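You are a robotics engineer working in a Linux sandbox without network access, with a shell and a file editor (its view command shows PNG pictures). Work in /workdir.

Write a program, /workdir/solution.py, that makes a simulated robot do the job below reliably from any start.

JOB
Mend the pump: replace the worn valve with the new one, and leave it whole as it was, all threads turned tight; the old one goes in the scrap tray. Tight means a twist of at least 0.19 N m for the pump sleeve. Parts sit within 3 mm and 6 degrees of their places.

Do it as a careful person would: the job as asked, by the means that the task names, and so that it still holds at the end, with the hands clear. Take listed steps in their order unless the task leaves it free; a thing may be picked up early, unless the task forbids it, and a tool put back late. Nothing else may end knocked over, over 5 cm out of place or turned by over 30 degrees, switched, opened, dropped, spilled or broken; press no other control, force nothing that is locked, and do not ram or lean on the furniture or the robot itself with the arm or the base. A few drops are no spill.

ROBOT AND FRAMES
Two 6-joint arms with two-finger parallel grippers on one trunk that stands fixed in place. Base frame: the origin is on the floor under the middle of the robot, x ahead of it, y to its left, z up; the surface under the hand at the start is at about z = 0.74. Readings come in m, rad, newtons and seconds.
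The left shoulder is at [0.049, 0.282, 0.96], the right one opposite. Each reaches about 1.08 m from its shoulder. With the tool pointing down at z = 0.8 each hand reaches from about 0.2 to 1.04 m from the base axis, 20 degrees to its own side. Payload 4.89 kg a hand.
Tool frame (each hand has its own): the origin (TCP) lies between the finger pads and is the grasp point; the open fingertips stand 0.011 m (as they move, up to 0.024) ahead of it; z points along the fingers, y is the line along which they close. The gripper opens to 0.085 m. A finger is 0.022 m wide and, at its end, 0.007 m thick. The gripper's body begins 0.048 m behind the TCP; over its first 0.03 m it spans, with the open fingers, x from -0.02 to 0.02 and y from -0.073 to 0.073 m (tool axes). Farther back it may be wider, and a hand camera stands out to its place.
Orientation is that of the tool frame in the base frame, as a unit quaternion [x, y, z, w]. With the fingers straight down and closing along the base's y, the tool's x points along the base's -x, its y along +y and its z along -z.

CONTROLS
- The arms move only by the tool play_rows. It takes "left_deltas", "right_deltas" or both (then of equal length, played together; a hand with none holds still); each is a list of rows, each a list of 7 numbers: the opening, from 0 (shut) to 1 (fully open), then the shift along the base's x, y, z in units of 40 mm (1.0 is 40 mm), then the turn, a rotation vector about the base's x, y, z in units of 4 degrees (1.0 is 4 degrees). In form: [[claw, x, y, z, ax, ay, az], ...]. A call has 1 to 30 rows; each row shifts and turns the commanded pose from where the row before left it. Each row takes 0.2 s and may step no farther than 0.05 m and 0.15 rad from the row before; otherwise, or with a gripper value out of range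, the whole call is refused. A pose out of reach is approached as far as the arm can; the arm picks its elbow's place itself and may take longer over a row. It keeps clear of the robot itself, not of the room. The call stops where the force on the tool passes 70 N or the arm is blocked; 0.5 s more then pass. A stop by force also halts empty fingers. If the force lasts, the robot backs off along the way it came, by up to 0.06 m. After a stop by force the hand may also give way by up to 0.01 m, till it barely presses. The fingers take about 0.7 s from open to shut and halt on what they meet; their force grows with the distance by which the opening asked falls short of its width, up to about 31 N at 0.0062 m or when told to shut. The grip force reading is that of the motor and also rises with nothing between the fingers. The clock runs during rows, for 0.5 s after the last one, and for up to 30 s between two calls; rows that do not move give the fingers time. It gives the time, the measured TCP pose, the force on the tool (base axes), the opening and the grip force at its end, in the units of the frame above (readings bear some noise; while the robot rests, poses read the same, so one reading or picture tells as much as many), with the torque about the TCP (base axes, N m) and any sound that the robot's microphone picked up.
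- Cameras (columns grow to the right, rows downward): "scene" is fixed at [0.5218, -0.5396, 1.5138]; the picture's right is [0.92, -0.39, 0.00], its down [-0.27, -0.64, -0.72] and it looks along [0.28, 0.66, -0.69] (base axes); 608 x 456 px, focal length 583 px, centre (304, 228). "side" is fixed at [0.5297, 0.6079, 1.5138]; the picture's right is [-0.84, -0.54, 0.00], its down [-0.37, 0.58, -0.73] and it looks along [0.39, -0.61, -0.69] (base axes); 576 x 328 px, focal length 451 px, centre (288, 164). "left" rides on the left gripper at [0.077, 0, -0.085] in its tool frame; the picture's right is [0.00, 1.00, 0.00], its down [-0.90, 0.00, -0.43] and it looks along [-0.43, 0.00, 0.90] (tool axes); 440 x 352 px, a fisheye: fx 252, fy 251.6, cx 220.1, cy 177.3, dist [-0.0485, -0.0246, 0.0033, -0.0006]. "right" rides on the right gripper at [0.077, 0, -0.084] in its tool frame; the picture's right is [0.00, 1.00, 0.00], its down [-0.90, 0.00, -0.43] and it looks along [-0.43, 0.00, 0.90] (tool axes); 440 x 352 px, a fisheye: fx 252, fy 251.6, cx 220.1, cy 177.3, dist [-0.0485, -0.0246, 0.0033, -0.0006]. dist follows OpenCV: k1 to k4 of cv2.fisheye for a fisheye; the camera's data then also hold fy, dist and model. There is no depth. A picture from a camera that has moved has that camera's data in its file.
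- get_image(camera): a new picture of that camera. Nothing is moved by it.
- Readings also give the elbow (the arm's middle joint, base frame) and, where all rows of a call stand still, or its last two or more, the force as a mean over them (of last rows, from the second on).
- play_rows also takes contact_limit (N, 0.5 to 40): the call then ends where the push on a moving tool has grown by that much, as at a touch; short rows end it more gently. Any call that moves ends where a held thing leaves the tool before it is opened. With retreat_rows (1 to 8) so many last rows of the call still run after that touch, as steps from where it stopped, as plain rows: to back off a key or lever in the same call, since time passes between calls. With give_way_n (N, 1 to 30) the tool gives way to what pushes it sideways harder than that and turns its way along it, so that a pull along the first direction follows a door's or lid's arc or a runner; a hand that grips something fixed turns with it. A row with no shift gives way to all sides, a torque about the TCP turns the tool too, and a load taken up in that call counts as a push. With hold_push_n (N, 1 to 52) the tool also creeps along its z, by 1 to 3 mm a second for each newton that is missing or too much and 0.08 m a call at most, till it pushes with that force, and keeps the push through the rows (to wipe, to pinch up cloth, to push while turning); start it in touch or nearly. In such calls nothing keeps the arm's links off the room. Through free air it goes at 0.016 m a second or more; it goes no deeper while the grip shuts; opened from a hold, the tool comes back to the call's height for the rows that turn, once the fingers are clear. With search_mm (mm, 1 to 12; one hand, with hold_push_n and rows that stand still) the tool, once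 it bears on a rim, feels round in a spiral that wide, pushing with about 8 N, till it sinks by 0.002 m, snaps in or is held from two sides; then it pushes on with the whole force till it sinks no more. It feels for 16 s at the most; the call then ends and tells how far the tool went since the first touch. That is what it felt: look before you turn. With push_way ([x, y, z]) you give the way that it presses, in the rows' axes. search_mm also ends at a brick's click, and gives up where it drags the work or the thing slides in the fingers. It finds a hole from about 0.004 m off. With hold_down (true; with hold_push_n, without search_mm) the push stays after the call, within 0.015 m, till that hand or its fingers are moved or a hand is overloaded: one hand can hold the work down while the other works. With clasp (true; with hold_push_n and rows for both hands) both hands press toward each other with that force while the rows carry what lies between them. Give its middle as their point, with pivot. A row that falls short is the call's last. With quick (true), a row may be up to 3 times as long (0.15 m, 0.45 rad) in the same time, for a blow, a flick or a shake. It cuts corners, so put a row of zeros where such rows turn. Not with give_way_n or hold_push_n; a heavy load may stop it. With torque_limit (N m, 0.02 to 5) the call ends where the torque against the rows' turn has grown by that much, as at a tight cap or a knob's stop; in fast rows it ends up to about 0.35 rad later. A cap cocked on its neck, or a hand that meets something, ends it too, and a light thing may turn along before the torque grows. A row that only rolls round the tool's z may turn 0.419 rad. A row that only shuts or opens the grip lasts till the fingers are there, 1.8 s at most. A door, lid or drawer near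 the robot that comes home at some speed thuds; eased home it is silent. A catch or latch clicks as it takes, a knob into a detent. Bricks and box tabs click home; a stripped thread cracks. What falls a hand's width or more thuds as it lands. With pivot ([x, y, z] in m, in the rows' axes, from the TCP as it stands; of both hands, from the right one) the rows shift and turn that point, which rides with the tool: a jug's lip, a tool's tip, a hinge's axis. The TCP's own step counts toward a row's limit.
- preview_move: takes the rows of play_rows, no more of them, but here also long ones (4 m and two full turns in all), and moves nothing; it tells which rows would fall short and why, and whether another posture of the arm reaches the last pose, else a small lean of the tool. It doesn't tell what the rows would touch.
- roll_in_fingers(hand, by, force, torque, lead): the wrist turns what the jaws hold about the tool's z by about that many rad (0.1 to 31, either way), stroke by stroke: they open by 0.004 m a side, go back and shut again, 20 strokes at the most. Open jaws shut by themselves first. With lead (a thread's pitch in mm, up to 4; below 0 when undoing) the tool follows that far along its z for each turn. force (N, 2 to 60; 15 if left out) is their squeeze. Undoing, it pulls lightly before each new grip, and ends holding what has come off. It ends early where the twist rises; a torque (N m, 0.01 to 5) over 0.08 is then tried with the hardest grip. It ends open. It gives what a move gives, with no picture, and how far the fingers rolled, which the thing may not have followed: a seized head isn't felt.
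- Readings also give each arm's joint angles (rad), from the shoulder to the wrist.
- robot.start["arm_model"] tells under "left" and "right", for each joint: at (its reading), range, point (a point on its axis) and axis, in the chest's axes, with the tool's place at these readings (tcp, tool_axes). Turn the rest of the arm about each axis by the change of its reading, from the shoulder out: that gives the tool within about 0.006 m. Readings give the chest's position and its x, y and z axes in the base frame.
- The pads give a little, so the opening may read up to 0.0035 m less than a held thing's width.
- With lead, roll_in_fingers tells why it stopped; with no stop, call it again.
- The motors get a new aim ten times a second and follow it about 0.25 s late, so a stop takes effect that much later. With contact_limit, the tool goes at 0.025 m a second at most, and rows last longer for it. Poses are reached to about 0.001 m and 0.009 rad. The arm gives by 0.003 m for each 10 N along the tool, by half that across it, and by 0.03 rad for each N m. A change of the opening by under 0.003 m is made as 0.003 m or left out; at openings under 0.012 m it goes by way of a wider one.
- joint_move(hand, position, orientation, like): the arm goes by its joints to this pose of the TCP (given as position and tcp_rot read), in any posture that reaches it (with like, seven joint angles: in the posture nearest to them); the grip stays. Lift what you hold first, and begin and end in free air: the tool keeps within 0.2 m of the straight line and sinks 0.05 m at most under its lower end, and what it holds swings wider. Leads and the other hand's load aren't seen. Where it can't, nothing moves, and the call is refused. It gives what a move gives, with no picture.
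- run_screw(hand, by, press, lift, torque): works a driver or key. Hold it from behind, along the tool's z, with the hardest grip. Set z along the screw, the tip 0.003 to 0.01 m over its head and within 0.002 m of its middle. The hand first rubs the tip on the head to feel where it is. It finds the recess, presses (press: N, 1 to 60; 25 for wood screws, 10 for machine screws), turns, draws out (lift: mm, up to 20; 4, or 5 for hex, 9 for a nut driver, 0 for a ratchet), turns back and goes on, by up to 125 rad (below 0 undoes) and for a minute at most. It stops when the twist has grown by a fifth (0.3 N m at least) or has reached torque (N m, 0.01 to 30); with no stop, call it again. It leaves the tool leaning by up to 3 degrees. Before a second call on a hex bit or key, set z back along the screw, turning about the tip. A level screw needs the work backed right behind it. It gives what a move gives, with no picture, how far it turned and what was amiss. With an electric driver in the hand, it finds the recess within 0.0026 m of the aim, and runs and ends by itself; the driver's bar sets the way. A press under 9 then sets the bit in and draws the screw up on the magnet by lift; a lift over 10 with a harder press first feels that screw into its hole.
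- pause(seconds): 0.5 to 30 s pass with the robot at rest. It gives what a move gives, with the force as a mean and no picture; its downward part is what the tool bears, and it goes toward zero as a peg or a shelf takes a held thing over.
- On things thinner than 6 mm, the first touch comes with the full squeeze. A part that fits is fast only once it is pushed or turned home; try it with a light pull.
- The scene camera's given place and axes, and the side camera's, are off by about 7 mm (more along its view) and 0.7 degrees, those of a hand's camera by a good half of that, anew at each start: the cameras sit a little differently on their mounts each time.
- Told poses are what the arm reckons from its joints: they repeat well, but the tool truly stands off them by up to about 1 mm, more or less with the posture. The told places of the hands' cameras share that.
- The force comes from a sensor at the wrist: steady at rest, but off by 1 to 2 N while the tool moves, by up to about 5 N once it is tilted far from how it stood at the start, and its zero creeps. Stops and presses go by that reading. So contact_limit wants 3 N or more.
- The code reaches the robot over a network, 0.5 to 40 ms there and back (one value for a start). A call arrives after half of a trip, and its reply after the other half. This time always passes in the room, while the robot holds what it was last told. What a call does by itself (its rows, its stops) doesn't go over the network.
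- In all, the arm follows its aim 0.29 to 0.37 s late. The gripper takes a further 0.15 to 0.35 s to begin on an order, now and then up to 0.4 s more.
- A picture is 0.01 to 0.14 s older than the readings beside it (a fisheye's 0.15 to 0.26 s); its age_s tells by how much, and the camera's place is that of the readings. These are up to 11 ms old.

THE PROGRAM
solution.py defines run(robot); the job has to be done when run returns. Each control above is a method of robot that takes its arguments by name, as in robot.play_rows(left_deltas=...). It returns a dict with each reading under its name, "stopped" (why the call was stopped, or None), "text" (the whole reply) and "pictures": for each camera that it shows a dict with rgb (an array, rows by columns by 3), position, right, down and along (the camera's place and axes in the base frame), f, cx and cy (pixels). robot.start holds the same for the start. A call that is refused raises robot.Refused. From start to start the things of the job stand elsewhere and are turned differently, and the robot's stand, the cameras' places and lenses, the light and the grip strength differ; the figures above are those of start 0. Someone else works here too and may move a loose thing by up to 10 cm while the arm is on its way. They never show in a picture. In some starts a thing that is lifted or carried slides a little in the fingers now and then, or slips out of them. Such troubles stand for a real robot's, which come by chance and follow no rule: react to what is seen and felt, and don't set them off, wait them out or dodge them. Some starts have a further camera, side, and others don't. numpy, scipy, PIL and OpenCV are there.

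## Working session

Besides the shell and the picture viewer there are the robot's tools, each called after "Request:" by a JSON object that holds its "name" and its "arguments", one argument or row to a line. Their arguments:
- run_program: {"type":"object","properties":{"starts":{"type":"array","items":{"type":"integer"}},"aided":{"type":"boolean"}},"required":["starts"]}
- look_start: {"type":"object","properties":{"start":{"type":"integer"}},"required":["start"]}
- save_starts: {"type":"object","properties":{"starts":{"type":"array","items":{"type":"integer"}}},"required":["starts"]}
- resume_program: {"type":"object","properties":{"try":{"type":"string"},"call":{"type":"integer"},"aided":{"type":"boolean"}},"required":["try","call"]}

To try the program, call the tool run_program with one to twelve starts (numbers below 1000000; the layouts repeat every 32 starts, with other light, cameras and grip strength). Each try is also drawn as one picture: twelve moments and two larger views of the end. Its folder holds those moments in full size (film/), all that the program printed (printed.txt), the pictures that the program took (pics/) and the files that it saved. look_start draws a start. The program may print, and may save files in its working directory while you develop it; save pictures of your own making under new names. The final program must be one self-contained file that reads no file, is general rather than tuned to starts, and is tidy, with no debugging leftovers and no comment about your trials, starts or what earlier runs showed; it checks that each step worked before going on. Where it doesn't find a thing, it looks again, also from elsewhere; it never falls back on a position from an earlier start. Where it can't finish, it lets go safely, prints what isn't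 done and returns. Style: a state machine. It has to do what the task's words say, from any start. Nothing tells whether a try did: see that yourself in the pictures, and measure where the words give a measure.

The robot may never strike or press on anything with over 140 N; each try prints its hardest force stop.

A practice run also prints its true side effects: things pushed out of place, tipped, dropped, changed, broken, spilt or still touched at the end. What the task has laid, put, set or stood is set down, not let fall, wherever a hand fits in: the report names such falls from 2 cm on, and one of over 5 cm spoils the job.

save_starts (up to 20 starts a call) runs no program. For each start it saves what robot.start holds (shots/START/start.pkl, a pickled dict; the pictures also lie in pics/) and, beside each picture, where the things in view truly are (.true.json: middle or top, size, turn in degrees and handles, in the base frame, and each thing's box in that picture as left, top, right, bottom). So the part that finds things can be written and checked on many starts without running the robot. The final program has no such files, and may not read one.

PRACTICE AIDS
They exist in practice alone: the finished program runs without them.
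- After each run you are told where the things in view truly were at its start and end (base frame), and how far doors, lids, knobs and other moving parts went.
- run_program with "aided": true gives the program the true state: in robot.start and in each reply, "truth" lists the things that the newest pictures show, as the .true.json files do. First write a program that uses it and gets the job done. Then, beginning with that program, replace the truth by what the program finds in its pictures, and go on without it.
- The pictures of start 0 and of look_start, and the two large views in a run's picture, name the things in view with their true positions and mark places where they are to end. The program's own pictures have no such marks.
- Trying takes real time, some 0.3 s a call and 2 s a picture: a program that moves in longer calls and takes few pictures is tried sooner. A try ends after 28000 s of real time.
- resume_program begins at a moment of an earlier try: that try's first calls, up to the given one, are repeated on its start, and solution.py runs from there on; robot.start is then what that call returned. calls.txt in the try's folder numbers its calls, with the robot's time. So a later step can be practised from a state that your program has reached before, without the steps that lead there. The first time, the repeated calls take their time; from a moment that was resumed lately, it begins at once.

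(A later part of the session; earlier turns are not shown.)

```bash
cd /workdir && cat src/arm.py
```

```text
# ------------------------------------------------------------------ the arms

FULL_OPENING = 0.085
ROW_TIME = 0.2
FREE_SPEED, CARRY_SPEED = 0.2, 0.1
TOUCH = 4.0
HOVER = 0.06


class Setback(Exception):
    """A step didn't go as planned."""


@dataclass(eq=False)
class Pose:
    """A pose of the tool. Its fingers close along a level line; it leans about that line."""
    place: np.ndarray
    yaw: float = 0.0
    lean: float = 0.0

    def __post_init__(self):
        self.axes = tipped(self.yaw, self.lean) * [-1, 1, -1]

    def shifted(self, shift):
        return Pose(self.place + shift, self.yaw, self.lean)

    def raised(self, height):
        return self.shifted(UP * height)

    def line_to(self, goal, step, angle):
        count = int(np.ceil(max(np.linalg.norm(goal.place - self.place) / step,
                                np.hypot(goal.yaw - self.yaw, goal.lean - self.lean) / angle, 1)))
        return [Pose(self.place + k * (goal.place - self.place), self.yaw + k * (goal.yaw - self.yaw),
                     self.lean + k * (goal.lean - self.lean)) for k in np.arange(1, count + 1) / count]


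class Arm:
    """One arm: its readings, its reach and its plain moves."""

    def __init__(self, robot, side):
        self.robot, self.side, self.sign = robot, side, 1 if side == "left" else -1
        self.base = np.add(robot.start["arm_model"][side]["point"][0], robot.start["chest position"])
        self.rest = Pose(np.array([0.45, 0.38 * self.sign, 1.16]), 0.0, -0.3)
        self.mount = np.zeros(6)
        self.held = None
        self.read(robot.start)
        self.opening = FULL_OPENING

    def read(self, reply):
        def reading(name):
            return np.array(reply[f"{self.side}_{name}"])

        self.place, self.axes = reading("position"), Rotation.from_quat(reading("tcp_rot")).as_matrix()
        self.width, self.twist = float(reading("gripper_width")), reading("ft_torque") @ self.axes[:, 2]
        self.stopped = reply.get("stopped") or ""
        joints = reading("joint angles")
        yaw = np.arctan2(-self.axes[0, 1], self.axes[1, 1])
        yaw += 2 * np.pi * round((self.sign * (joints[-1] - joints[0]) - yaw) / (2 * np.pi))
        self.pose = Pose(self.place, yaw, np.arctan2(-self.axes[:, 2] @ heading(yaw), -self.axes[2, 2]))

    def play(self, rows, **options):
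        rows = [[self.opening / FULL_OPENING, *map(float, row)] for row in rows]
        self.read(self.robot.play_rows(**{f"{self.side}_deltas": rows}, **options))
        if self.held and self.width < self.held_width - 0.004:
            self.held = None
            raise Setback("a part slipped out of the fingers")

    def wait(self, rows=2):
        self.play([np.zeros(6)] * rows)

    def move(self, goal, speed=None, **options):
        """Go straight to a pose; tell whether the way was free."""
        speed = speed or (CARRY_SPEED if self.held else FREE_SPEED)
        place, axes, rows = self.place, self.axes, []
        for pose in self.pose.line_to(goal, speed * ROW_TIME, 0.11):
            rows.append([*(pose.place - place) / 0.04, *Rotation.from_matrix(pose.axes @ axes.T).as_rotvec(degrees=True) / 4])
            place, axes = pose.place, pose.axes
        for first in range(0, len(rows), 30):
            self.play(rows[first:first + 30], **options)
            if self.stopped:
                return False
        if np.linalg.norm(goal.place - self.place) > 0.008:
            raise Setback("the arm fell short of its aim")
        return True

    def go(self, goal, speed=None):
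        if not self.move(goal, speed):
            raise Setback("the arm was stopped on its way")

    def feel_down(self, pose, beyond=0.006):
        """Sink to a pose and a little beyond; return how far over it the hand touched, or None."""
        for height, speed in ((0.035, 0.025), (0.018, 0.02), (0.007, 0.015), (-beyond, 0.006)):
            if self.place[2] > pose.place[2] + height + 0.002 and not self.move(pose.raised(height), speed, contact_limit=TOUCH):
                return self.place[2] - pose.place[2]
        return None

    def set_opening(self, opening):
        opening = min(max(opening, 0), FULL_OPENING)
        if abs(opening - self.opening) > 0.002 or abs(opening - self.width) > 0.004:
            self.opening = opening
            self.wait(1)

    def take(self, part, solid):
        """Shut the fingers on a part that stands so; tell whether they found its width."""
        self.set_opening(0)
        self.wait(1)
        if abs(self.width - part.hold(solid)[1]) > 0.003:
            return False
        self.note_hold(part, solid)
        return True

    def note_hold(self, part, solid):
        """Keep the part's pose in the tool frame; the pads square and centre it between them."""
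        axis = solid.axis @ self.axes
        self.held, self.held_width = part, self.width
        self.in_hand = part.solid.at((solid.place - self.place) @ self.axes * [1, 0, 1], tipped(0, np.arctan2(axis[0], axis[2])))

    def release(self, gap=0.025):
        self.held = None
        self.set_opening(self.width + gap)
        self.wait(1)

    def roll(self, by, torque):
        """Turn what lies between the jaws along its thread; return why that ended."""
        self.held = None
        self.read(self.robot.roll_in_fingers(hand=self.side, by=by, force=30, lead=np.sign(by) * THREAD_PITCH * 1000, torque=torque))
        return self.stopped

    def look(self):
        self.wait()
        return View(self.robot.get_image(camera=self.side)["pictures"][self.side], self)

    def links(self, pose, stretch=0.805):
        """The wrist and forearm as spheres, or None where the arm can't take this pose."""
        way = pose.axes[:, 2]
        wrist = pose.place - 0.242 * way - self.base
        radius = np.hypot(*wrist[:2])
        if radius < 0.22:
            return None
        azimuth = np.arctan2(wrist[1], wrist[0]) + self.sign * np.arcsin(0.133 / radius)
        across = heading(azimuth + np.pi / 2)
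        if abs(way @ across) > 0.9 or abs(pose.yaw - azimuth) > 2.75:
            return None
        bend = wrist - 0.1 * unit(np.cross(way, across))
        end = bend + self.sign * 0.133 * across
        length = np.linalg.norm(end)
        if not 0.22 < length < stretch:
            return None
        along = (length ** 2 + 0.425 ** 2 - 0.392 ** 2) / (2 * length)
        elbow = unit(end) * along + np.cross(unit(end), across) * np.sqrt(0.425 ** 2 - along ** 2)
        centres = np.vstack([np.linspace(bend, end, 3), np.linspace(end, elbow, 8)[1:]])
        return np.column_stack([self.base + centres, [0.065] * 3 + [0.055] * 7])

    def room(self, pose, opening, solids, load=()):
        """The least gap between the solids and the arm with its load; negative if it hits them or the table, or can't reach."""
        links = self.links(pose)
        if links is None:
            return -1.0
        spheres = np.vstack([finger_spheres(round(opening, 3)), HAND_SPHERES, *[[*point, 0] for point in load]])
        spheres[:, :3] = pose.place + spheres[:, :3] @ pose.axes.T
        spheres = np.vstack([spheres, links])
        if (spheres[:, 2] - spheres[:, 3])[spheres[:, 3] > 0].min() < TABLE_Z + 0.001:
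            return -1.0
        return min([1.0] + [(solid.distance(spheres[:, :3]) - spheres[:, 3]).min() for solid in solids])

    def travel(self, goal, bench, opening=None):
        """Go to a pose over the lowest way that is clear of all on the bench."""
        opening = self.opening if opening is None else opening
        solids = bench.obstacles(self.held)
        load = self.in_hand.place + self.held.hull @ self.in_hand.axes.T if self.held else ()

        def room(pose):
            return self.room(pose, self.width if self.held else max(opening, self.width), solids, load)

        def over(pose, z):
            pose = pose.raised(z - pose.place[2])
            for _ in range(15):
                if self.links(pose) is not None:
                    break
                pose = pose.shifted(0.01 * unit((self.base - pose.place) * [1, 1, 0]))
            return pose

        def clear(way):
            leasts = [min(wanted, room(self.pose) - 0.002)] + [wanted] * 2 if len(way) > 2 else [wanted]
            return all(room(pose) >= least for a, b, least in zip(way, way[1:], leasts) for pose in a.line_to(b, 0.015, 0.15))

        wanted = max(min(0.015, room(goal) - 0.002), 0)
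        heights = np.arange(max(self.place[2], goal.place[2]), 1.25, 0.02)
        ways = chain([[self.pose, goal]], ([self.pose, over(self.pose, z), over(goal, z), goal] for z in heights))
        way = next(filter(clear, ways), None)
        if way is None:
            raise Setback("there is no clear way for the arm")
        if len(way) > 2:
            self.go(way.pop(1))
        if not self.held:
            self.opening = min(opening, FULL_OPENING)
        for pose in way[1:]:
            self.go(pose)


# ------------------------------------------------------------------ grips and releases

YAWS = sorted(np.radians(np.arange(-210, 211, 15)), key=abs)
LEANS = np.radians([0, -10, 10, -20, 20, -30, 30, -40, 40, -50, 50, -60, 60])
MOST_LEAN = np.radians(68)
BITE = 0.006


def fits(arm, pose, width, solids, margin):
    """Whether the hand, shut and open, has room at a pose and can come down on it."""
    return (arm.links(pose, 0.805 - margin) is not None and arm.links(pose.raised(HOVER + 0.01)) is not None
            and all(arm.room(pose, min(opening, FULL_OPENING), solids) > margin for opening in (width + 0.025, width)))


def grips(arm, bench, part, solid, leans=LEANS):
    """The poses in which the hand can take a part, the roomiest and plainest first."""
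    height, width = part.hold(solid)
    solids = bench.obstacles(part)
    flange = replace(solid, pieces=solid.pieces[:1]) if width < 2 * part.radius - 0.004 else None
    fingers = finger_spheres(width)
    yaws = solid.azimuth + np.pi * np.arange(-2, 3) if solid.lying else YAWS
    plain_lean = 0.35 if solid.lying else 0.7 if solid.inverted else 0.0
    choices = sorted(((yaw, lean) for yaw in yaws for lean in leans), key=lambda c: abs(c[0]) + 5 * abs(abs(c[1]) - plain_lean))
    floor = bench.ground_height(solid.middle) + 0.002
    for margin in (0.012, 0.0015):
        for yaw, lean in choices:
            axes = Pose(solid.place, yaw, lean).axes
            for higher in (0, 0.003, 0.006):
                place = solid.place + solid.axis * (height + higher) - axes[:, 2] * (fingertip(width) - BITE)
                centres = place + fingers[:, :3] @ axes.T
                lift = UP * max(0, floor - (centres[:, 2] - fingers[:, 3]).min())
                if not flange or (flange.distance(centres + lift) - fingers[:, 3]).min() > 0.0007:
                    pose = Pose(place + lift, yaw, lean)
                    if fits(arm, pose, width, solids, margin):
                        yield pose
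                    break


def release_pose(arm, bench, part, in_hand, width, spots, tilt=0.0, askew=(0.0,)):
    """A pose in which the hand rests the part on one of the spots with this tilt, or None.

    askew lists by how much the tilt may fall short, for the part to settle by itself.
    """
    solids = bench.obstacles(part)
    pitch = np.arctan2(-in_hand.axis[0], -in_hand.axis[2])
    exact = min(((sign * tilt - pitch + np.pi) % (2 * np.pi) - np.pi for sign in (1, -1)), key=abs)
    leans = [lean for lean in exact - np.sign(exact) * np.minimum(askew, abs(exact)) if abs(lean) < MOST_LEAN]
    for margin in (0.012, 0.0015):
        for lean in leans:
            for spot in spots:
                for yaw in YAWS:
                    axes = Pose(spot, yaw, lean).axes
                    pose = Pose(part.resting(spot, axes @ in_hand.axes).place - axes @ in_hand.place, yaw, lean)
                    if fits(arm, pose, width, solids, margin):
                        return pose
    return None
```

```bash
cd /workdir && cat src/job.py; cat dev/trace.py; cat dev/build.py; cat dev/u.py
```

```text
# ------------------------------------------------------------------ the job

ASSEMBLY = [NEW, GUIDE, BELLOWS, PLUNGER, SLEEVE]
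THREAD_PITCH, THREAD_LENGTH = 0.003, 0.006
TIGHTENING_TWIST, PROOF_TWIST = 0.5, 0.35
MOST_TRIES = 8


class Job:
    """The state machine. Each state is a method that returns the next one."""

    def __init__(self, robot):
        self.robot, self.bench = robot, Bench()
        self.arms = [Arm(robot, side) for side in ("left", "right")]
        self.arm = self.main_arm = None
        self.part = self.goal = None
        self.views, self.last_seen, self.tries = [], {}, Counter()
        self.misfit = self.unscrewed = self.scrapped = self.tight = False
        self.trouble = None

    def run(self):
        state = self.survey
        while state:
            key = state.__name__, self.part, self.goal
            self.tries[key] += 1
            self.attempt = self.tries[key] - 1
            if self.attempt >= MOST_TRIES and state != self.choose:
                self.trouble = self.trouble or f"the step '{state.__name__}' kept failing"
                state = self.give_up
            try:
                state = state()
            except (Setback, self.robot.Refused) as trouble:
                self.trouble, state = str(trouble), self.recover

    # ---- looking

    def survey(self):
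        """Find the pump, the tray and the leaflet, from new places at each try."""
        lookouts = [(0, 0, 0), (0.2, -0.12, 0), (0.1, 0.08, 0.7), (0.2, -0.1, -0.7)]
        ahead, aside, yaw = lookouts[self.attempt % len(lookouts)]
        for arm in self.arms:
            arm.go(arm.pose.raised(arm.rest.place[2] - arm.place[2]))
            arm.go(Pose(arm.rest.place + [ahead, aside * arm.sign, 0], yaw * arm.sign, arm.rest.lean))
        views = [arm.look() for arm in self.arms]
        views += [View(self.robot.get_image(camera=name)["pictures"][name])
                  for name in ("scene", "side") if name in self.robot.start["pictures"]]
        for view in views:
            self.bench.note_bare(view)
        self.views += views
        self.bench.find_furniture(self.views)
        if self.bench.pump is None or not self.bench.tray or (not self.bench.leaflet and self.attempt < 2):
            return self.survey
        self.main_arm = min(self.arms, key=lambda arm: apart(arm.base, self.bench.pump))
        return self.measure

    def measure(self):
        """Look at the pump from several sides, for its axis and for the camera's own error."""
        bench = self.bench
        self.use(self.main_arm)
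        knob = UP * (KNOB_FOOT + KNOB.height)
        offset = 0.3 * self.attempt * (-1) ** self.attempt
        views = [self.look_at(bench.pump + knob, 0.25, offset)]
        poses = bench.pump * [1, 1, 0] + grid(*[np.arange(-0.06, 0.061, 0.006)] * 2, [0])
        body = best_pose(views, BODY, PUMP_LOOKS, poses, 0.006, 0, 2.8)
        if not body:
            return self.survey
        bench.pump = body.place
        views += [self.look_at(bench.pump + knob, 0.15, yaw + offset, lean)
                  for yaw, lean in ((1.6, 0), (0, -0.3), (-1.6, 0), (0, 0))]
        if not bench.measure_pump(views, self.arm):
            return self.measure
        bench.find_furniture(self.views + views, keep_pump=True)
        self.last_seen[NEW] = bench.pump
        return self.choose

    def use(self, arm):
        """Work with this arm, the other one out of the way."""
        for other in self.arms:
            if other is not arm and apart(other.place, other.rest.place) > 0.03:
                other.travel(other.rest, self.bench)
        self.arm = arm

    def viewpoint(self, arm, point, distance, yaw, lean):
        """The clear pose, nearest to this yaw and lean, that has a point in the middle of the hand's picture."""
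        choices = sorted(((y, l) for y in YAWS for l in LEANS), key=lambda c: abs(c[0] - yaw) + 2 * abs(c[1] - lean))
        solids = self.bench.obstacles()
        for choice in choices:
            pose = Pose(point, *choice)
            pose = pose.shifted(-pose.axes @ (CAMERA_PLACE + distance * CAMERA_WAY))
            if pose.place[2] > TABLE_Z + 0.1 and arm.room(pose, FULL_OPENING, solids) > 0.02:
                return pose
        return None

    def look_at(self, point, distance, yaw=0.0, lean=0.0):
        for arm in [self.arm] if self.arm.held else sorted(self.arms, key=lambda arm: arm is not self.main_arm):
            for farther in (0, 0.06, 0.15):
                pose = self.viewpoint(arm, point, distance + farther, yaw, lean)
                if pose:
                    self.use(arm)
                    arm.travel(pose, self.bench, None if arm.held else FULL_OPENING)
                    return self.look()
        raise Setback("no hand can look at that place")

    def look(self):
        """A picture from the working hand; other parts that it shows to have gone are forgotten."""
        view = self.arm.look()
        self.bench.note_bare(view)
        for part in self.bench.gone(view):
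            if part is not self.part:
                self.forget(part)
        return view

    def forget(self, part):
        self.last_seen[part] = self.bench.loose.pop(part).middle
        self.scrapped &= part is not WORN

    def search(self):
        """Find a part that isn't where it should be, in widening rounds."""
        part, bench = self.part, self.bench
        centre = np.array([*self.last_seen[part][:2], TABLE_Z])
        places = [(centre, 0.0), (centre, 1.6), (centre, -1.6)]
        places += [(point, 0.0) for radius in (0.25, 0.5) for point in centre + ring(radius, 0, 6) if bench.on_table(point)]
        for point, yaw in places:
            if not any(self.viewpoint(arm, point, 0.34, yaw, 0.0) for arm in self.arms):
                continue
            for middle in bench.strays(self.look_at(point, 0.34, yaw + 0.4 * self.attempt), part)[:2]:
                views = [self.look_at(middle, 0.19, side) for side in (1.3 * (-1) ** self.attempt, 0.0)]
                if bench.identify(views, part, middle):
                    return self.choose
        self.trouble = f"the {part.name} wasn't found"
        return self.search if self.attempt < 1 else self.give_up

    # ---- deciding

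    def choose(self):
        """Work out from the bench's model what comes next."""
        bench = self.bench
        self.trouble = None
        for part in [WORN] + ASSEMBLY:
            if part not in bench.stack and part not in bench.loose:
                self.part, self.goal = part, None
                return self.search
        for part, solid in bench.loose.items():
            if part is WORN and not self.scrapped:
                self.part, self.goal = part, "tray"
                return self.pick_up
            if part is not WORN and not solid.standing:
                self.part, self.goal = part, "aside"
                return self.pick_up
        if WORN in bench.stack or self.misfit:
            self.part = bench.stack[-1]
            self.goal = "tray" if self.part is WORN else "aside"
            return self.take_off
        if len(bench.stack) < len(ASSEMBLY):
            self.part, self.goal = ASSEMBLY[len(bench.stack)], "pump"
            return self.pick_up
        self.part, self.goal = SLEEVE, None
        return self.inspect if self.tight else self.tighten

    def destination(self, arm, in_hand, width, goal):
        """The hand's pose for leaving the part at a goal, or None if this hold doesn't allow it."""
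        bench, part = self.bench, self.part
        if goal == "pump":
            return release_pose(arm, bench, part, in_hand, width, [bench.seated(part).place]) if arm is self.main_arm else None
        if goal == "tray":
            spots = [bench.tray.place + UP * TRAY_FLOOR + near * unit((arm.base - bench.tray.place) * [1, 1, 0]) for near in (0, 0.015)]
        else:
            spots = bench.free_spots(self.main_arm, part)[:5]
        if goal == "on its side":
            return release_pose(arm, bench, part, in_hand, width, spots, part.lying_tilt, (0.0, 0.25))
        return release_pose(arm, bench, part, in_hand, width, spots, 0.0, (0.0, 0.17, 0.33))

    def plan(self, solid, leans=LEANS):
        """An arm and a grip that bring the part to its goal or, failing that, nearer to it."""
        part = self.part
        goals = [self.goal] + ["aside"] * (self.goal != "aside") + ["on its side"] * (not solid.standing)
        arms = sorted(self.arms, key=lambda arm: arm is not self.main_arm)
        choices = [(arm, goal) for arm in arms for goal in goals]
        if self.goal == "tray" and solid.standing and apart(solid.place, self.main_arm.base) < 0.85:
            choices.sort(key=lambda choice: choice[1] != "tray")
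        for arm, goal in choices:
            tried = set()
            for grip in grips(arm, self.bench, part, solid, leans):
                in_hand = solid.at((solid.place - grip.place) @ grip.axes, grip.axes.T @ solid.axes)
                pitch = round(np.arctan2(in_hand.axis[0], in_hand.axis[2]), 2)
                if pitch not in tried and self.destination(arm, in_hand, part.hold(solid)[1], goal):
                    self.use(arm)
                    self.next_stop = goal
                    return grip
                tried.add(pitch)
        raise Setback(f"no grip on the {part.name} is in reach")

    # ---- taking

    def take_off(self):
        """Lift the topmost part out of the pump, unscrewing it first if it is the sleeve."""
        bench, part = self.bench, self.part
        solid = bench.seated(part)
        grip = self.plan(solid, [0.0] if part is SLEEVE else LEANS)
        arm = self.arm
        arm.travel(grip.raised(HOVER), bench, part.width + 0.025)
        self.look()
        if not arm.move(grip, 0.025, contact_limit=2 * TOUCH) or not arm.take(part, solid):
            raise Setback(f"the {part.name} couldn't be gripped in the pump")
        if part is SLEEVE:
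            self.unscrew(grip)
        self.misfit = False
        bench.stack.pop()
        self.last_seen[part] = bench.pump
        foot = (arm.place + arm.axes @ arm.in_hand.place)[2]
        lifted = Pose(np.array([*grip.place[:2], arm.place[2] + bench.stack_top() + 0.018 - foot]), arm.pose.yaw, grip.lean)
        arm.go(lifted, 0.05)
        return self.set_down

    def unscrew(self, grip):
        arm = self.arm
        self.tight = False
        if not any("come off" in arm.roll(-20, 1.0) for _ in range(2)) or abs(arm.width - SLEEVE.width) > 0.003:
            raise Setback("the sleeve didn't come off its thread")
        arm.opening = 0.0
        arm.note_hold(SLEEVE, SLEEVE.solid.at(self.bench.seated(SLEEVE).place + UP * THREAD_LENGTH))

    def pick_up(self):
        """Take a loose part, looking on the way down and before the grip, since it may get moved."""
        bench, part = self.bench, self.part
        planned = bench.loose[part]
        grip = self.plan(planned)
        arm = self.arm
        arm.travel(grip.raised(HOVER), bench, part.hold(planned)[1] + 0.025)
        for height, slack in ((HOVER, 0.006), (0, 0.003)):
            if not height and not arm.move(grip, 0.025, contact_limit=2 * TOUCH):
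                self.forget(part)
                raise Setback(f"the hand met something on its way to the {part.name}")
            if not bench.track(self.look(), part):
                self.forget(part)
                return self.recover
            found = bench.loose[part]
            if apart(found.middle, planned.middle) > slack:
                return self.recover
            grip, planned = grip.shifted((found.middle - planned.middle) * [1, 1, 0]), found
        self.forget(part)
        if not arm.take(part, found):
            raise Setback(f"the fingers missed the {part.name}")
        arm.go(arm.pose.raised(0.03), 0.05)
        return self.put_in if self.next_stop == "pump" else self.set_down

    # ---- leaving

    def set_down(self):
        """Set the held part on the table or in the tray, by feel, and see that it stays there."""
        bench, part, arm = self.bench, self.part, self.arm
        pose = self.destination(arm, arm.in_hand, arm.held_width, self.next_stop)
        if not pose:
            raise Setback(f"there is no place for the {part.name}")
        arm.travel(pose.raised(HOVER), bench)
        if self.next_stop == "tray" and not self.tray_waits(pose):
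            return self.set_down
        arm.go(pose.raised(0.025))
        touch = arm.feel_down(pose, 0.01)
        if touch is None or touch > 0.015:
            if touch is not None:
                bench.avoid.append(pose.place + pose.axes @ arm.in_hand.middle)
            raise Setback(f"the {part.name} didn't meet the ground where it should")
        spot = pose.place + pose.axes @ arm.in_hand.middle
        spot[2] = bench.ground_height(spot)
        arm.release()
        bench.loose[part] = part.resting(spot)
        arm.go(arm.pose.raised(HOVER))
        if self.next_stop == "on its side" or not bench.track(self.look(), part):
            self.forget(part)
        elif part is WORN:
            self.scrapped = bench.in_tray(bench.loose[part].middle, 0.005)
        return self.choose

    def tray_waits(self, pose):
        """Look for the tray from over it; tell whether the held part would still land well inside."""
        bench, arm = self.bench, self.arm
        if not bench.find_tray(self.look()) and not bench.find_tray(self.look_at(bench.tray.place, 0.3)):
            raise Setback("the tray isn't to be seen")
        return bench.in_tray(pose.place + pose.axes @ arm.in_hand.middle, 0.02) and apart(arm.place, pose.place) < 0.005

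    def put_in(self):
        """Lower the held part into the pump until it bears on its seat."""
        bench, part, arm = self.bench, self.part, self.arm
        pose = self.destination(arm, arm.in_hand, arm.held_width, "pump")
        if not pose:
            raise Setback(f"the {part.name} can't be brought into the pump as it is held")
        entry = bench.stack_top() - bench.seated(part).place[2]
        if part is SLEEVE:
            pose, entry = pose.raised(THREAD_LENGTH), entry - THREAD_LENGTH
        arm.travel(pose.raised(entry + 0.02), bench)
        for offset in [np.zeros(3), *ring(0.001, 0, 4), *ring(0.002, 0, 8)]:
            arm.go(pose.shifted(offset + UP * (entry + 0.006)), 0.03)
            touch = arm.feel_down(pose.shifted(offset))
            if touch is not None and touch < 0.005:
                break
        else:
            arm.go(pose.raised(entry + 0.02), 0.03)
            raise Setback(f"the {part.name} doesn't go into the pump")
        bench.stack.append(part)
        if part is SLEEVE:
            return self.screw_on
        arm.release()
        arm.go(arm.pose.raised(HOVER))
        return self.check_seat

    def screw_on(self):
        """Turn the sleeve down its thread until the twist rises."""
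        arm = self.arm
        if not any("twist" in arm.roll(20, TIGHTENING_TWIST) for _ in range(2)):
            self.trouble = "the sleeve doesn't take its thread"
        arm.release()
        arm.go(arm.pose.raised(HOVER))
        return self.check_seat

    # ---- checking

    def check_seat(self):
        """Feel the top of the part that was just put in; one that stands proud comes out again."""
        bench, part, arm = self.bench, self.part, self.arm
        top = bench.seated(part).place + UP * (part.height + fingertip(part.rim))
        yaw = next((yaw for yaw in YAWS if arm.room(Pose(top + UP * 0.03, yaw), part.rim, bench.obstacles()) > 0.005), 0.0)
        pose = Pose(top, yaw)
        arm.travel(pose.raised(0.035), bench, part.rim)
        arm.set_opening(part.rim)
        touch = arm.feel_down(pose, 0.004)
        arm.go(pose.raised(HOVER))
        if touch is None:
            self.last_seen[bench.stack.pop()] = bench.pump
        self.misfit = touch is not None and touch > 0.002
        return self.choose

    def tighten(self):
        """Prove the thread: the sleeve has to stand a twist well over the one asked for without turning on."""
        bench = self.bench
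        self.use(self.main_arm)
        arm, solid = self.arm, bench.seated(SLEEVE)
        grip = next(grips(arm, bench, SLEEVE, solid, [0.0]), None)
        if not grip:
            raise Setback("the sleeve is out of reach")
        arm.travel(grip.raised(HOVER), bench, FULL_OPENING)
        if not arm.move(grip, 0.025, contact_limit=2 * TOUCH):
            raise Setback("the hand met something on its way to the sleeve")
        arm.wait()
        slack = arm.twist
        arm.set_opening(0)
        for _ in range(12):
            arm.play([[0, 0, 0, 0, 0, -0.2]] * 2 + [np.zeros(6)] * 2)
            if arm.twist - slack > TIGHTENING_TWIST:
                self.tight = True
                break
        arm.release()
        if not self.tight:
            arm.roll(20, TIGHTENING_TWIST)
            arm.release()
        arm.go(arm.pose.raised(HOVER))
        return self.choose

    def inspect(self):
        """See that the worn valve still lies in the tray, then take the hands away."""
        bench = self.bench
        self.part = WORN
        view = self.look_at(bench.tray.place, 0.22)
        bench.find_tray(view)
        if not bench.track(view, WORN) or not bench.in_tray(bench.loose[WORN].middle, 0):
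            self.forget(WORN)
            return self.choose
        self.use(None)
        print("The pump is mended: the new valve is in, the sleeve is tight and the worn valve lies in the tray.")
        return None

    # ---- setbacks

    def recover(self):
        """Get the hand clear, with what it may still hold set aside, and think again."""
        arm = self.arm
        if self.bench.plate is None:
            return self.survey
        arm.wait()
        if arm.held:
            arm.go(arm.pose.raised(0.03), 0.05)
            self.next_stop = "aside"
            return self.set_down
        if self.part not in self.bench.stack and self.part not in self.bench.loose and arm.opening == 0:
            self.last_seen[self.part] = arm.place
        arm.release()
        if arm.place[2] < 0.95:
            arm.move(arm.pose.raised(HOVER))
        return self.choose

    def give_up(self):
        """Let go safely, take the hands away and tell what is left undone."""
        try:
            if self.arm and self.arm.held:
                self.arm.move(self.arm.pose.raised(TABLE_Z - self.arm.place[2]), 0.02, contact_limit=TOUCH)
                self.arm.release()
                self.arm.move(self.arm.pose.raised(HOVER))
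            self.use(None)
        except (Setback, self.robot.Refused):
            pass
        missing = [part.name for part in ASSEMBLY if part not in self.bench.stack]
        undone = ["the worn valve isn't in the tray"] * (not self.scrapped) + [f"the {name} isn't in the pump" for name in missing]
        undone += ["the sleeve isn't proven tight"] * (not self.tight)
        print(f"Stopped, because {self.trouble}. Not done: {'; '.join(undone) or 'the last look'}.")
        return None


def run(robot):
    Job(robot).run()
# ---- development tracing (not part of the final program)
import pickle, time, traceback
_log = open('log.txt', 'w'); _LOG = []; _T = {}
def L(*a): _log.write(' '.join(str(x) for x in a) + '\n'); _log.flush()
def mm(v): return np.round(np.asarray(v, float) * 1000, 1).tolist()
def _wrap(cls, name, after):
    f = getattr(cls, name)
    def g(self, *a, **k):
        try: r = f(self, *a, **k)
        except Exception as e:
            L('  !!', name, repr(e)); raise
        after(self, r, *a, **k); return r
    g.__name__ = name; setattr(cls, name, g)
def _state(name):
    f = getattr(Job, name)
    def g(self):
        _T['job'] = self; _T['state'] = name
        if name != 'choose': L('== %s %s %s t=%.0f call %d' % (name, self.part and self.part.name, self.goal, _T.get('t', 0), _T.get('n', 0)))
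        try: return f(self)
        except Exception as e:
            L('  !!', repr(e))
            if not isinstance(e, Setback): L(traceback.format_exc())
            raise
    g.__name__ = name; setattr(Job, name, g)
for _n in 'survey measure search choose take_off pick_up set_down put_in screw_on check_seat tighten inspect recover give_up probe_pump reseat'.split():
    if hasattr(Job, _n): _state(_n)
def _truth(name):
    t = _T.get(name); return t and t['centre']
class _Robot:
    def __init__(s, r): s._r = r; s.start = r.start; s.Refused = r.Refused
    def __getattr__(s, n):
        def call(**k):
            _T['n'] = _T.get('n', 0) + 1
            r = getattr(s._r, n)(**k)
            _T['t'] = r.get('time_s', _T.get('t', 0)); _T['reply'] = r
            for t in r.get('truth', []):
                if 'centre' in t: _T[t['name']] = t
            if r.get('stopped') and 'as much as was asked' not in r['stopped']: L('   stop:', n, r['stopped'][:150])
            snd = [x for x in ('thud', 'click', 'crack') if x in r.get('text', '')]
            if snd: L('   sound', snd)
            if n == 'get_image':
                j = _T.get('job'); a = j and next((a for a in j.arms if a.side == k['camera']), None)
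                _LOG.append(dict(state=_T.get('state'), part=j and j.part and j.part.name, cam=r['pictures'][k['camera']], truth=r.get('truth'), n=_T['n'],
                                 arm=a and dict(place=a.place, axes=a.axes, width=a.width, mount=a.mount)))
            return r
        return call
def _cmp(s, name):
    t = _truth(name)
    return 'at %s tilt %.0f az %.0f' % (np.round(s.middle, 4).tolist(), np.degrees(s.tilt), np.degrees(s.azimuth)) + (' err %s truetilt %s' % (mm(s.middle - t), _T[name]['tilt']) if t else '')
_wrap(Bench, 'measure_pump', lambda b, r, v, a: L('   pump', r, np.round(b.pump, 4), 'mount', mm(a.mount), 'err', _truth('pump sleeve') and mm(b.pump - _truth('pump sleeve'))[:2]))
_wrap(Bench, 'track', lambda b, r, v, p: L('   track', r, _cmp(b.loose[p], p.name)))
_wrap(Bench, 'identify', lambda b, r, v, p, m: L('   identify', r, np.round(m, 3), r and _cmp(b.loose[p], p.name)))
_wrap(Bench, 'find_tray', lambda b, r, v: L('   tray', r, np.round(b.tray.place, 3), _truth('scrap tray')))
_wrap(Bench, 'find_furniture', lambda b, r, *a, **k: L('   furniture', b.pump, b.tray and np.round(b.tray.place, 3), b.leaflet and (np.round(b.leaflet.place, 3), round(np.degrees(np.arctan2(b.leaflet.axes[1, 0], b.leaflet.axes[0, 0])))), _truth('pump leaflet')))
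_wrap(Job, 'plan', lambda j, r, *a: L('   plan', j.arm.side, j.next_stop, np.round(r.place, 3), 'yaw %.0f lean %.0f' % (np.degrees(r.yaw), np.degrees(r.lean))))
_wrap(Arm, 'take', lambda a, r, p, s: L('   take', r, a.width, r and mm(a.in_hand.place), 'y', mm((s.place - a.place) @ a.axes)[1]))
_wrap(Arm, 'feel_down', lambda a, r, p, *x: L('   feel', r if r is None else mm(r), 'off', mm(a.place - p.place)[:2], 'F', _T['reply'][a.side + '_wrist_force'], 'w', a.width, 'yaw %.0f lean %.0f' % (np.degrees(p.yaw), np.degrees(p.lean)), _truth(_T['job'].part.name)))
_wrap(Arm, 'roll', lambda a, r, *x: L('   roll', np.round(a.place, 4), 'yaw %.0f' % np.degrees(a.pose.yaw), a.width))
_run = run
def run(robot):
    t = time.time()
    try: _run(_Robot(robot))
    finally:
        L('END t=%.0f calls %d real %.0f' % (_T.get('t', 0), _T.get('n', 0), time.time() - t)); pickle.dump(_LOG, open('log.pkl', 'wb'))
import sys
files=['src/core.py','src/bench.py','src/arm.py','src/job.py']
import os
s=''.join(open(f).read() for f in files if os.path.exists(f))
open('dev/sol.py','w').write(s)
for extra in sys.argv[1:]: s+='\n\n'+open(extra).read()
if os.path.exists('src/job.py'): open('solution.py','w').write(s)
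import sys,pickle,time,glob,json; sys.path[:0]=['dev']
from sol import *
from types import SimpleNamespace as NS
np.set_printoptions(linewidth=200,suppress=True,precision=2)
PARTS={p.name:p for p in [WORN]+ASSEMBLY}
def load(run): return pickle.load(open(f'runs/{run}/log.pkl','rb'))
def view(l): return View(l['cam'],l['arm'] and NS(**l['arm']))
def tr(l,name): return next((t for t in l['truth'] or [] if t['name']==name and 'centre' in t),None)
def zoom(v,solid,half=45,sc=4,pts=None,centre=None):
    c=np.rint(v.project(solid.middle if centre is None else centre)).astype(int); x0,y0=c-half
    ys,xs=np.mgrid[0:2*half*sc,0:2*half*sc]; px=np.stack([(xs+.5)/sc-.5+x0,(ys+.5)/sc-.5+y0],-1).astype(np.float32)
    im=cv2.remap(v.rgb,px,None,cv2.INTER_CUBIC); im=(255*(im.clip(0,255)/255)**0.7).astype(np.uint8)
    if solid is not None:
        m=(solid.miss(v.eye,v.rays(px[::2,::2].reshape(-1,2)),5)<0).reshape(half*sc,half*sc).astype(np.uint8); e=np.argwhere(m>cv2.erode(m,np.ones((2,2))))*2
        im[e[::2,0],e[::2,1]]=(255,0,255)
    if pts is not None and len(pts):
        for u in (v.project(v.eye+pts@v.axes)-[x0,y0]+.5)*sc-.5:
            if 0<=u.min() and u.max()<2*half*sc-1: im[int(round(u[1])),int(round(u[0]))]=(255,255,0)
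    return im
def save(ims,n,f='view/m.png'):
    h=max(i.shape[0] for i in ims); w=max(i.shape[1] for i in ims)
    W=np.zeros((h*((len(ims)+n-1)//n),w*n,3),np.uint8)
    for k,i in enumerate(ims): W[k//n*h:k//n*h+i.shape[0],k%n*w:k%n*w+i.shape[1]]=i
    cv2.imwrite(f,W[...,::-1])
```

```bash
cd /workdir && ls runs | tail -8; cat runs/011_start10/log.txt | cut -c1-220 | head -150; cat runs/011_start10/printed.txt; ls runs/011_start10
```

```text
008_start91
009_start0
010_start0
010_start10
010_start18
011_start0
011_start10
011_start18
== survey None None t=0 call 0
   furniture [0.89  0.154 0.74 ] [ 0.928 -0.153  0.74 ] (array([1.175, 0.164, 0.74 ]), -97) None
== measure None None t=8 call 10
   pump True [0.8894 0.1498 0.74  ] mount [-0.1, 1.0, -0.8, -6.8, -3.7, -1.5] err [-0.6, -0.2]
   furniture [0.88940467 0.14977928 0.74      ] [ 0.928 -0.153  0.74 ] (array([1.175, 0.164, 0.74 ]), -97) [1.173, 0.164, 0.873]
== search new valve None t=33 call 25
   identify True [ 0.797 -0.005  0.751] at [0.7986, -0.0066, 0.757] tilt 0 az -180 err [-0.4, -0.6, 0.0] truetilt 0
== take_off pump sleeve aside t=46 call 34
   plan left aside [0.889 0.15  0.861] yaw 0 lean 0
   take True 0.056 [0.3, -0.0, 49.8] y -0.3
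   stop: roll_in_fingers it has come off its thread and is still held
   roll [0.8909 0.1496 0.8732] yaw 140 0.056
== set_down pump sleeve aside t=129 call 44
   feel -4.8 off [0.1, 0.1] F [-0.1, 0.4, 0.5] w 0.056 yaw 0 lean -0 [0.749, 0.15, 0.771]
   track True at [0.7487, 0.1512, 0.771] tilt 0 az 180 err [-0.3, 1.2, -0.0] truetilt 0
== take_off pump plunger aside t=149 call 56
   plan left aside [0.889 0.15  0.896] yaw 0 lean 0
   take True 0.0364 [0.2, -0.0, 38.6] y -0.4
== set_down pump plunger aside t=160 call 63
   feel 0.0 off [0.0, 0.1] F [0.2, 0.6, 1.3] w 0.0364 yaw 0 lean -0 [0.851, 0.31, 0.757]
   track True at [0.8498, 0.31, 0.757] tilt 0 az -180 err [-1.2, 0.0, -0.0] truetilt 0
== take_off pump bellows aside t=175 call 75
   plan left aside [0.889 0.15  0.861] yaw 0 lean 0
   take True 0.038 [-0.0, 0.0, 42.8] y 0.5
== set_down pump bellows aside t=188 call 84
   feel -0.1 off [0.3, 0.2] F [-0.2, 0.9, 0.7] w 0.038 yaw 0 lean -0 [0.761, 0.26, 0.763]
   track True at [0.7608, 0.2598, 0.763] tilt 0 az -180 err [-0.2, -0.2, 0.0] truetilt 0
== take_off valve guide aside t=203 call 96
   plan left aside [0.889 0.15  0.853] yaw 0 lean 0
   take True 0.0208 [-0.3, -0.0, 38.3] y -0.3
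== set_down valve guide aside t=214 call 103
   feel -0.2 off [0.3, 0.5] F [0.1, -0.3, 1.1] w 0.0208 yaw 0 lean 0 [0.711, 0.05, 0.754]
   track True at [0.7111, 0.0501, 0.754] tilt 0 az 180 err [0.1, 0.1, -0.0] truetilt 0
== take_off worn valve tray t=230 call 115
   plan left aside [0.889 0.15  0.855] yaw 0 lean 0
   take True 0.01 [0.0, 0.0, 44.2] y 0.5
== set_down worn valve tray t=240 call 122
   feel -0.1 off [-0.1, 0.2] F [-0.8, 0.3, 0.8] w 0.01 yaw 0 lean 0 [0.661, 0.22, 0.757]
   track True at [0.6603, 0.2204, 0.757] tilt 0 az 0 err [-0.7, -0.6, -0.0] truetilt 0
== pick_up worn valve tray t=256 call 134
   plan left tray [0.651 0.22  0.782] yaw 0 lean -30
   track True at [0.6607, 0.2209, 0.757] tilt 0 az 0 err [-0.3, -0.1, -0.0] truetilt 0
   track True at [0.6621, 0.2208, 0.757] tilt 0 az 0 err [1.1, -0.2, 0.0] truetilt 0
   take True 0.01 [13.0, -0.0, 41.1] y -0.5
== set_down worn valve tray t=268 call 143
   tray True [ 0.936 -0.166  0.74 ] [0.93, -0.158, 0.751]
   feel -0.2 off [-0.2, -0.0] F [1.1, -0.4, 2.0] w 0.01 yaw -30 lean -30 [0.914, -0.145, 0.761]
   track True at [0.9141, -0.145, 0.761] tilt 0 az 180 err [0.1, -0.0, -0.0] truetilt 0
== pick_up new valve pump t=287 call 157
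   plan left pump [ 0.799 -0.007  0.784] yaw 0 lean 0
   track True at [0.7987, -0.0063, 0.757] tilt 0 az -0 err [-0.3, -0.3, 0.0] truetilt 0
   track True at [0.799, -0.0063, 0.757] tilt 0 az -180 err [-0.0, -0.3, 0.0] truetilt 0
   take True 0.01 [-0.4, 0.0, 43.3] y 0.2
== put_in new valve pump t=298 call 166
   feel 0.0 off [-0.0, 0.3] F [0.0, 0.4, 1.2] w 0.01 yaw 0 lean 0 [0.889, 0.15, 0.828]
== check_seat new valve pump t=313 call 176
   feel -0.8 off [0.3, 0.3] F [-0.1, -0.2, 0.9] w 0.0 yaw 0 lean 0 [0.889, 0.15, 0.828]
== pick_up valve guide pump t=322 call 181
   plan left pump [0.711 0.05  0.778] yaw 0 lean 0
   track True at [0.7105, 0.0503, 0.754] tilt 0 az -180 err [-0.5, 0.3, -0.0] truetilt 0
   track False at [0.7105, 0.0503, 0.754] tilt 0 az -180 err [85.5, -15.7, -0.0] truetilt 0
== recover valve guide pump t=329 call 187
== search valve guide None t=333 call 191
   identify True [0.623 0.066 0.749] at [0.6178, 0.0655, 0.754] tilt 180 az -0 err [-7.2, -0.5, -0.0] truetilt 0
== pick_up valve guide aside t=344 call 200
   plan left on its side [0.607 0.065 0.779] yaw 0 lean -40
   track False at [0.6178, 0.0655, 0.754] tilt 180 az -0 err [-7.2, -0.5, -0.0] truetilt 0
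== recover valve guide aside t=349 call 203
== search valve guide None t=354 call 207
   identify True [0.622 0.064 0.749] at [0.6254, 0.0655, 0.754] tilt 0 az 180 err [0.4, -0.5, -0.0] truetilt 0
== pick_up valve guide pump t=366 call 216
   plan left pump [0.625 0.066 0.778] yaw 0 lean 0
   track True at [0.6254, 0.0657, 0.754] tilt 0 az 180 err [0.4, -0.3, -0.0] truetilt 0
   track True at [0.6267, 0.0657, 0.754] tilt 0 az -0 err [1.7, -0.3, -0.0] truetilt 0
   take True 0.0208 [-1.9, 0.0, 37.8] y 0.5
== put_in valve guide pump t=378 call 225
   feel 12.0 off [1.2, -0.1] F [0.8, 1.4, -0.6] w 0.0208 yaw 0 lean 0 [0.889, 0.15, 0.841]
   feel 11.6 off [0.6, 0.3] F [0.5, 0.9, -0.8] w 0.0208 yaw 0 lean 0 [0.889, 0.15, 0.841]
   feel 13.9 off [0.0, 0.2] F [-0.3, 0.3, 1.2] w 0.0208 yaw 0 lean 0 [0.887, 0.151, 0.843]
   feel 25.7 off [0.3, -0.3] F [0.1, 0.7, -1.0] w 0.0208 yaw 0 lean 0 [0.887, 0.149, 0.855]
   feel 26.1 off [-0.1, 0.0] F [0.4, -0.3, 0.0] w 0.0208 yaw 0 lean 0 [0.887, 0.149, 0.855]
   feel 0.2 off [-0.1, 0.0] F [0.0, 0.7, 1.0] w 0.0208 yaw 0 lean 0 [0.889, 0.15, 0.829]
== check_seat valve guide pump t=415 call 248
   feel 0.2 off [0.3, 0.1] F [-0.4, 0.2, 0.9] w 0.0148 yaw 0 lean 0 [0.889, 0.15, 0.829]
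== pick_up pump bellows pump t=423 call 253
   plan left pump [0.761 0.26  0.783] yaw 0 lean 0
   track True at [0.7608, 0.2599, 0.763] tilt 0 az -0 err [-0.2, -0.1, 0.0] truetilt 0
   track True at [0.7609, 0.2604, 0.763] tilt 0 az -0 err [-0.1, 0.4, 0.0] truetilt 0
   take True 0.038 [0.2, 0.0, 42.8] y 0.9
== put_in pump bellows pump t=435 call 262
   feel 0.3 off [0.4, -0.2] F [0.3, 0.6, 0.2] w 0.038 yaw 0 lean 0 [0.89, 0.15, 0.842]
== check_seat pump bellows pump t=450 call 272
   feel 0.3 off [0.2, 0.5] F [0.1, -0.5, 0.6] w 0.0236 yaw 0 lean 0 [0.889, 0.15, 0.842]
== pick_up pump plunger pump t=458 call 277
   plan left pump [0.85  0.31  0.778] yaw 0 lean 0
   track True at [0.8497, 0.3102, 0.757] tilt 0 az -180 err [-1.3, 0.2, 0.0] truetilt 0
   track True at [0.8502, 0.3101, 0.757] tilt 0 az 180 err [-0.8, 0.1, -0.0] truetilt 0
   take True 0.0364 [-0.2, 0.0, 36.8] y 0.1
== put_in pump plunger pump t=470 call 286
   feel 0.1 off [0.3, -0.1] F [0.1, 0.3, 0.6] w 0.0364 yaw 0 lean -0 [0.89, 0.15, 0.875]
== check_seat pump plunger pump t=484 call 295
   feel 0.7 off [-0.1, -0.5] F [-0.1, 0.0, 1.0] w 0.0144 yaw 0 lean 0 [0.89, 0.15, 0.875]
== pick_up pump sleeve pump t=492 call 300
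   plan left pump [0.749 0.151 0.79 ] yaw 0 lean 0
   track True at [0.7486, 0.1518, 0.771] tilt 0 az 180 err [-0.4, 1.8, -0.0] truetilt 0
   track True at [0.7489, 0.151, 0.771] tilt 0 az 180 err [-0.1, 1.0, -0.0] truetilt 0
   take True 0.056 [-0.3, -0.0, 49.9] y -1.7
== put_in pump sleeve pump t=504 call 309
   feel 0.4 off [0.3, 0.1] F [-0.1, 0.4, -0.1] w 0.056 yaw 0 lean -0 [0.89, 0.15, 0.848]
== screw_on pump sleeve pump t=518 call 317
   stop: roll_in_fingers the twist at the wrist rose to the torque asked for
   roll [0.8908 0.1496 0.8636] yaw -17 0.0696
== check_seat pump sleeve pump t=584 call 321
   feel 1.0 off [-0.3, 0.4] F [0.1, -0.1, 0.5] w 0.0432 yaw 0 lean 0 [0.89, 0.15, 0.842]
== tighten pump sleeve None t=593 call 326
   stop: roll_in_fingers the twist at the wrist rose to the torque asked for
   roll [0.889  0.1503 0.8616] yaw -25 0.0696
== tighten pump sleeve None t=638 call 348
   stop: roll_in_fingers the twist at the wrist rose to the torque asked for
   roll [0.889  0.1505 0.8614] yaw -25 0.0696
== tighten pump sleeve None t=682 call 370
   stop: roll_in_fingers the twist at the wrist rose to the torque asked for
   roll [0.8902 0.1499 0.861 ] yaw -24 0.0696
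== tighten pump sleeve None t=726 call 392
   stop: roll_in_fingers the twist at the wrist rose to the torque asked for
   roll [0.8893 0.1503 0.8613] yaw -24 0.0696
== tighten pump sleeve None t=771 call 414
   stop: roll_in_fingers the twist at the wrist rose to the torque asked for
   roll [0.8893 0.1502 0.8618] yaw -24 0.0696
== tighten pump sleeve None t=816 call 436
   stop: roll_in_fingers the twist at the wrist rose to the torque asked for
   roll [0.8907 0.1497 0.8614] yaw -24 0.0696
== tighten pump sleeve None t=861 call 458
   stop: roll_in_fingers the twist at the wrist rose to the torque asked for
   roll [0.8899 0.15   0.8608] yaw -25 0.0696
== tighten pump sleeve None t=905 call 480
   stop: roll_in_fingers the twist at the wrist rose to the torque asked for
   roll [0.8893 0.1503 0.8616] yaw -24 0.0696
== give_up pump sleeve None t=950 call 502
END t=954 calls 503 real 610
Stopped, because the step 'tighten' kept failing. Not done: the sleeve isn't proven tight.
calls.txt
film
film.png
log.pkl
log.txt
pics
printed.txt
solution.py
```

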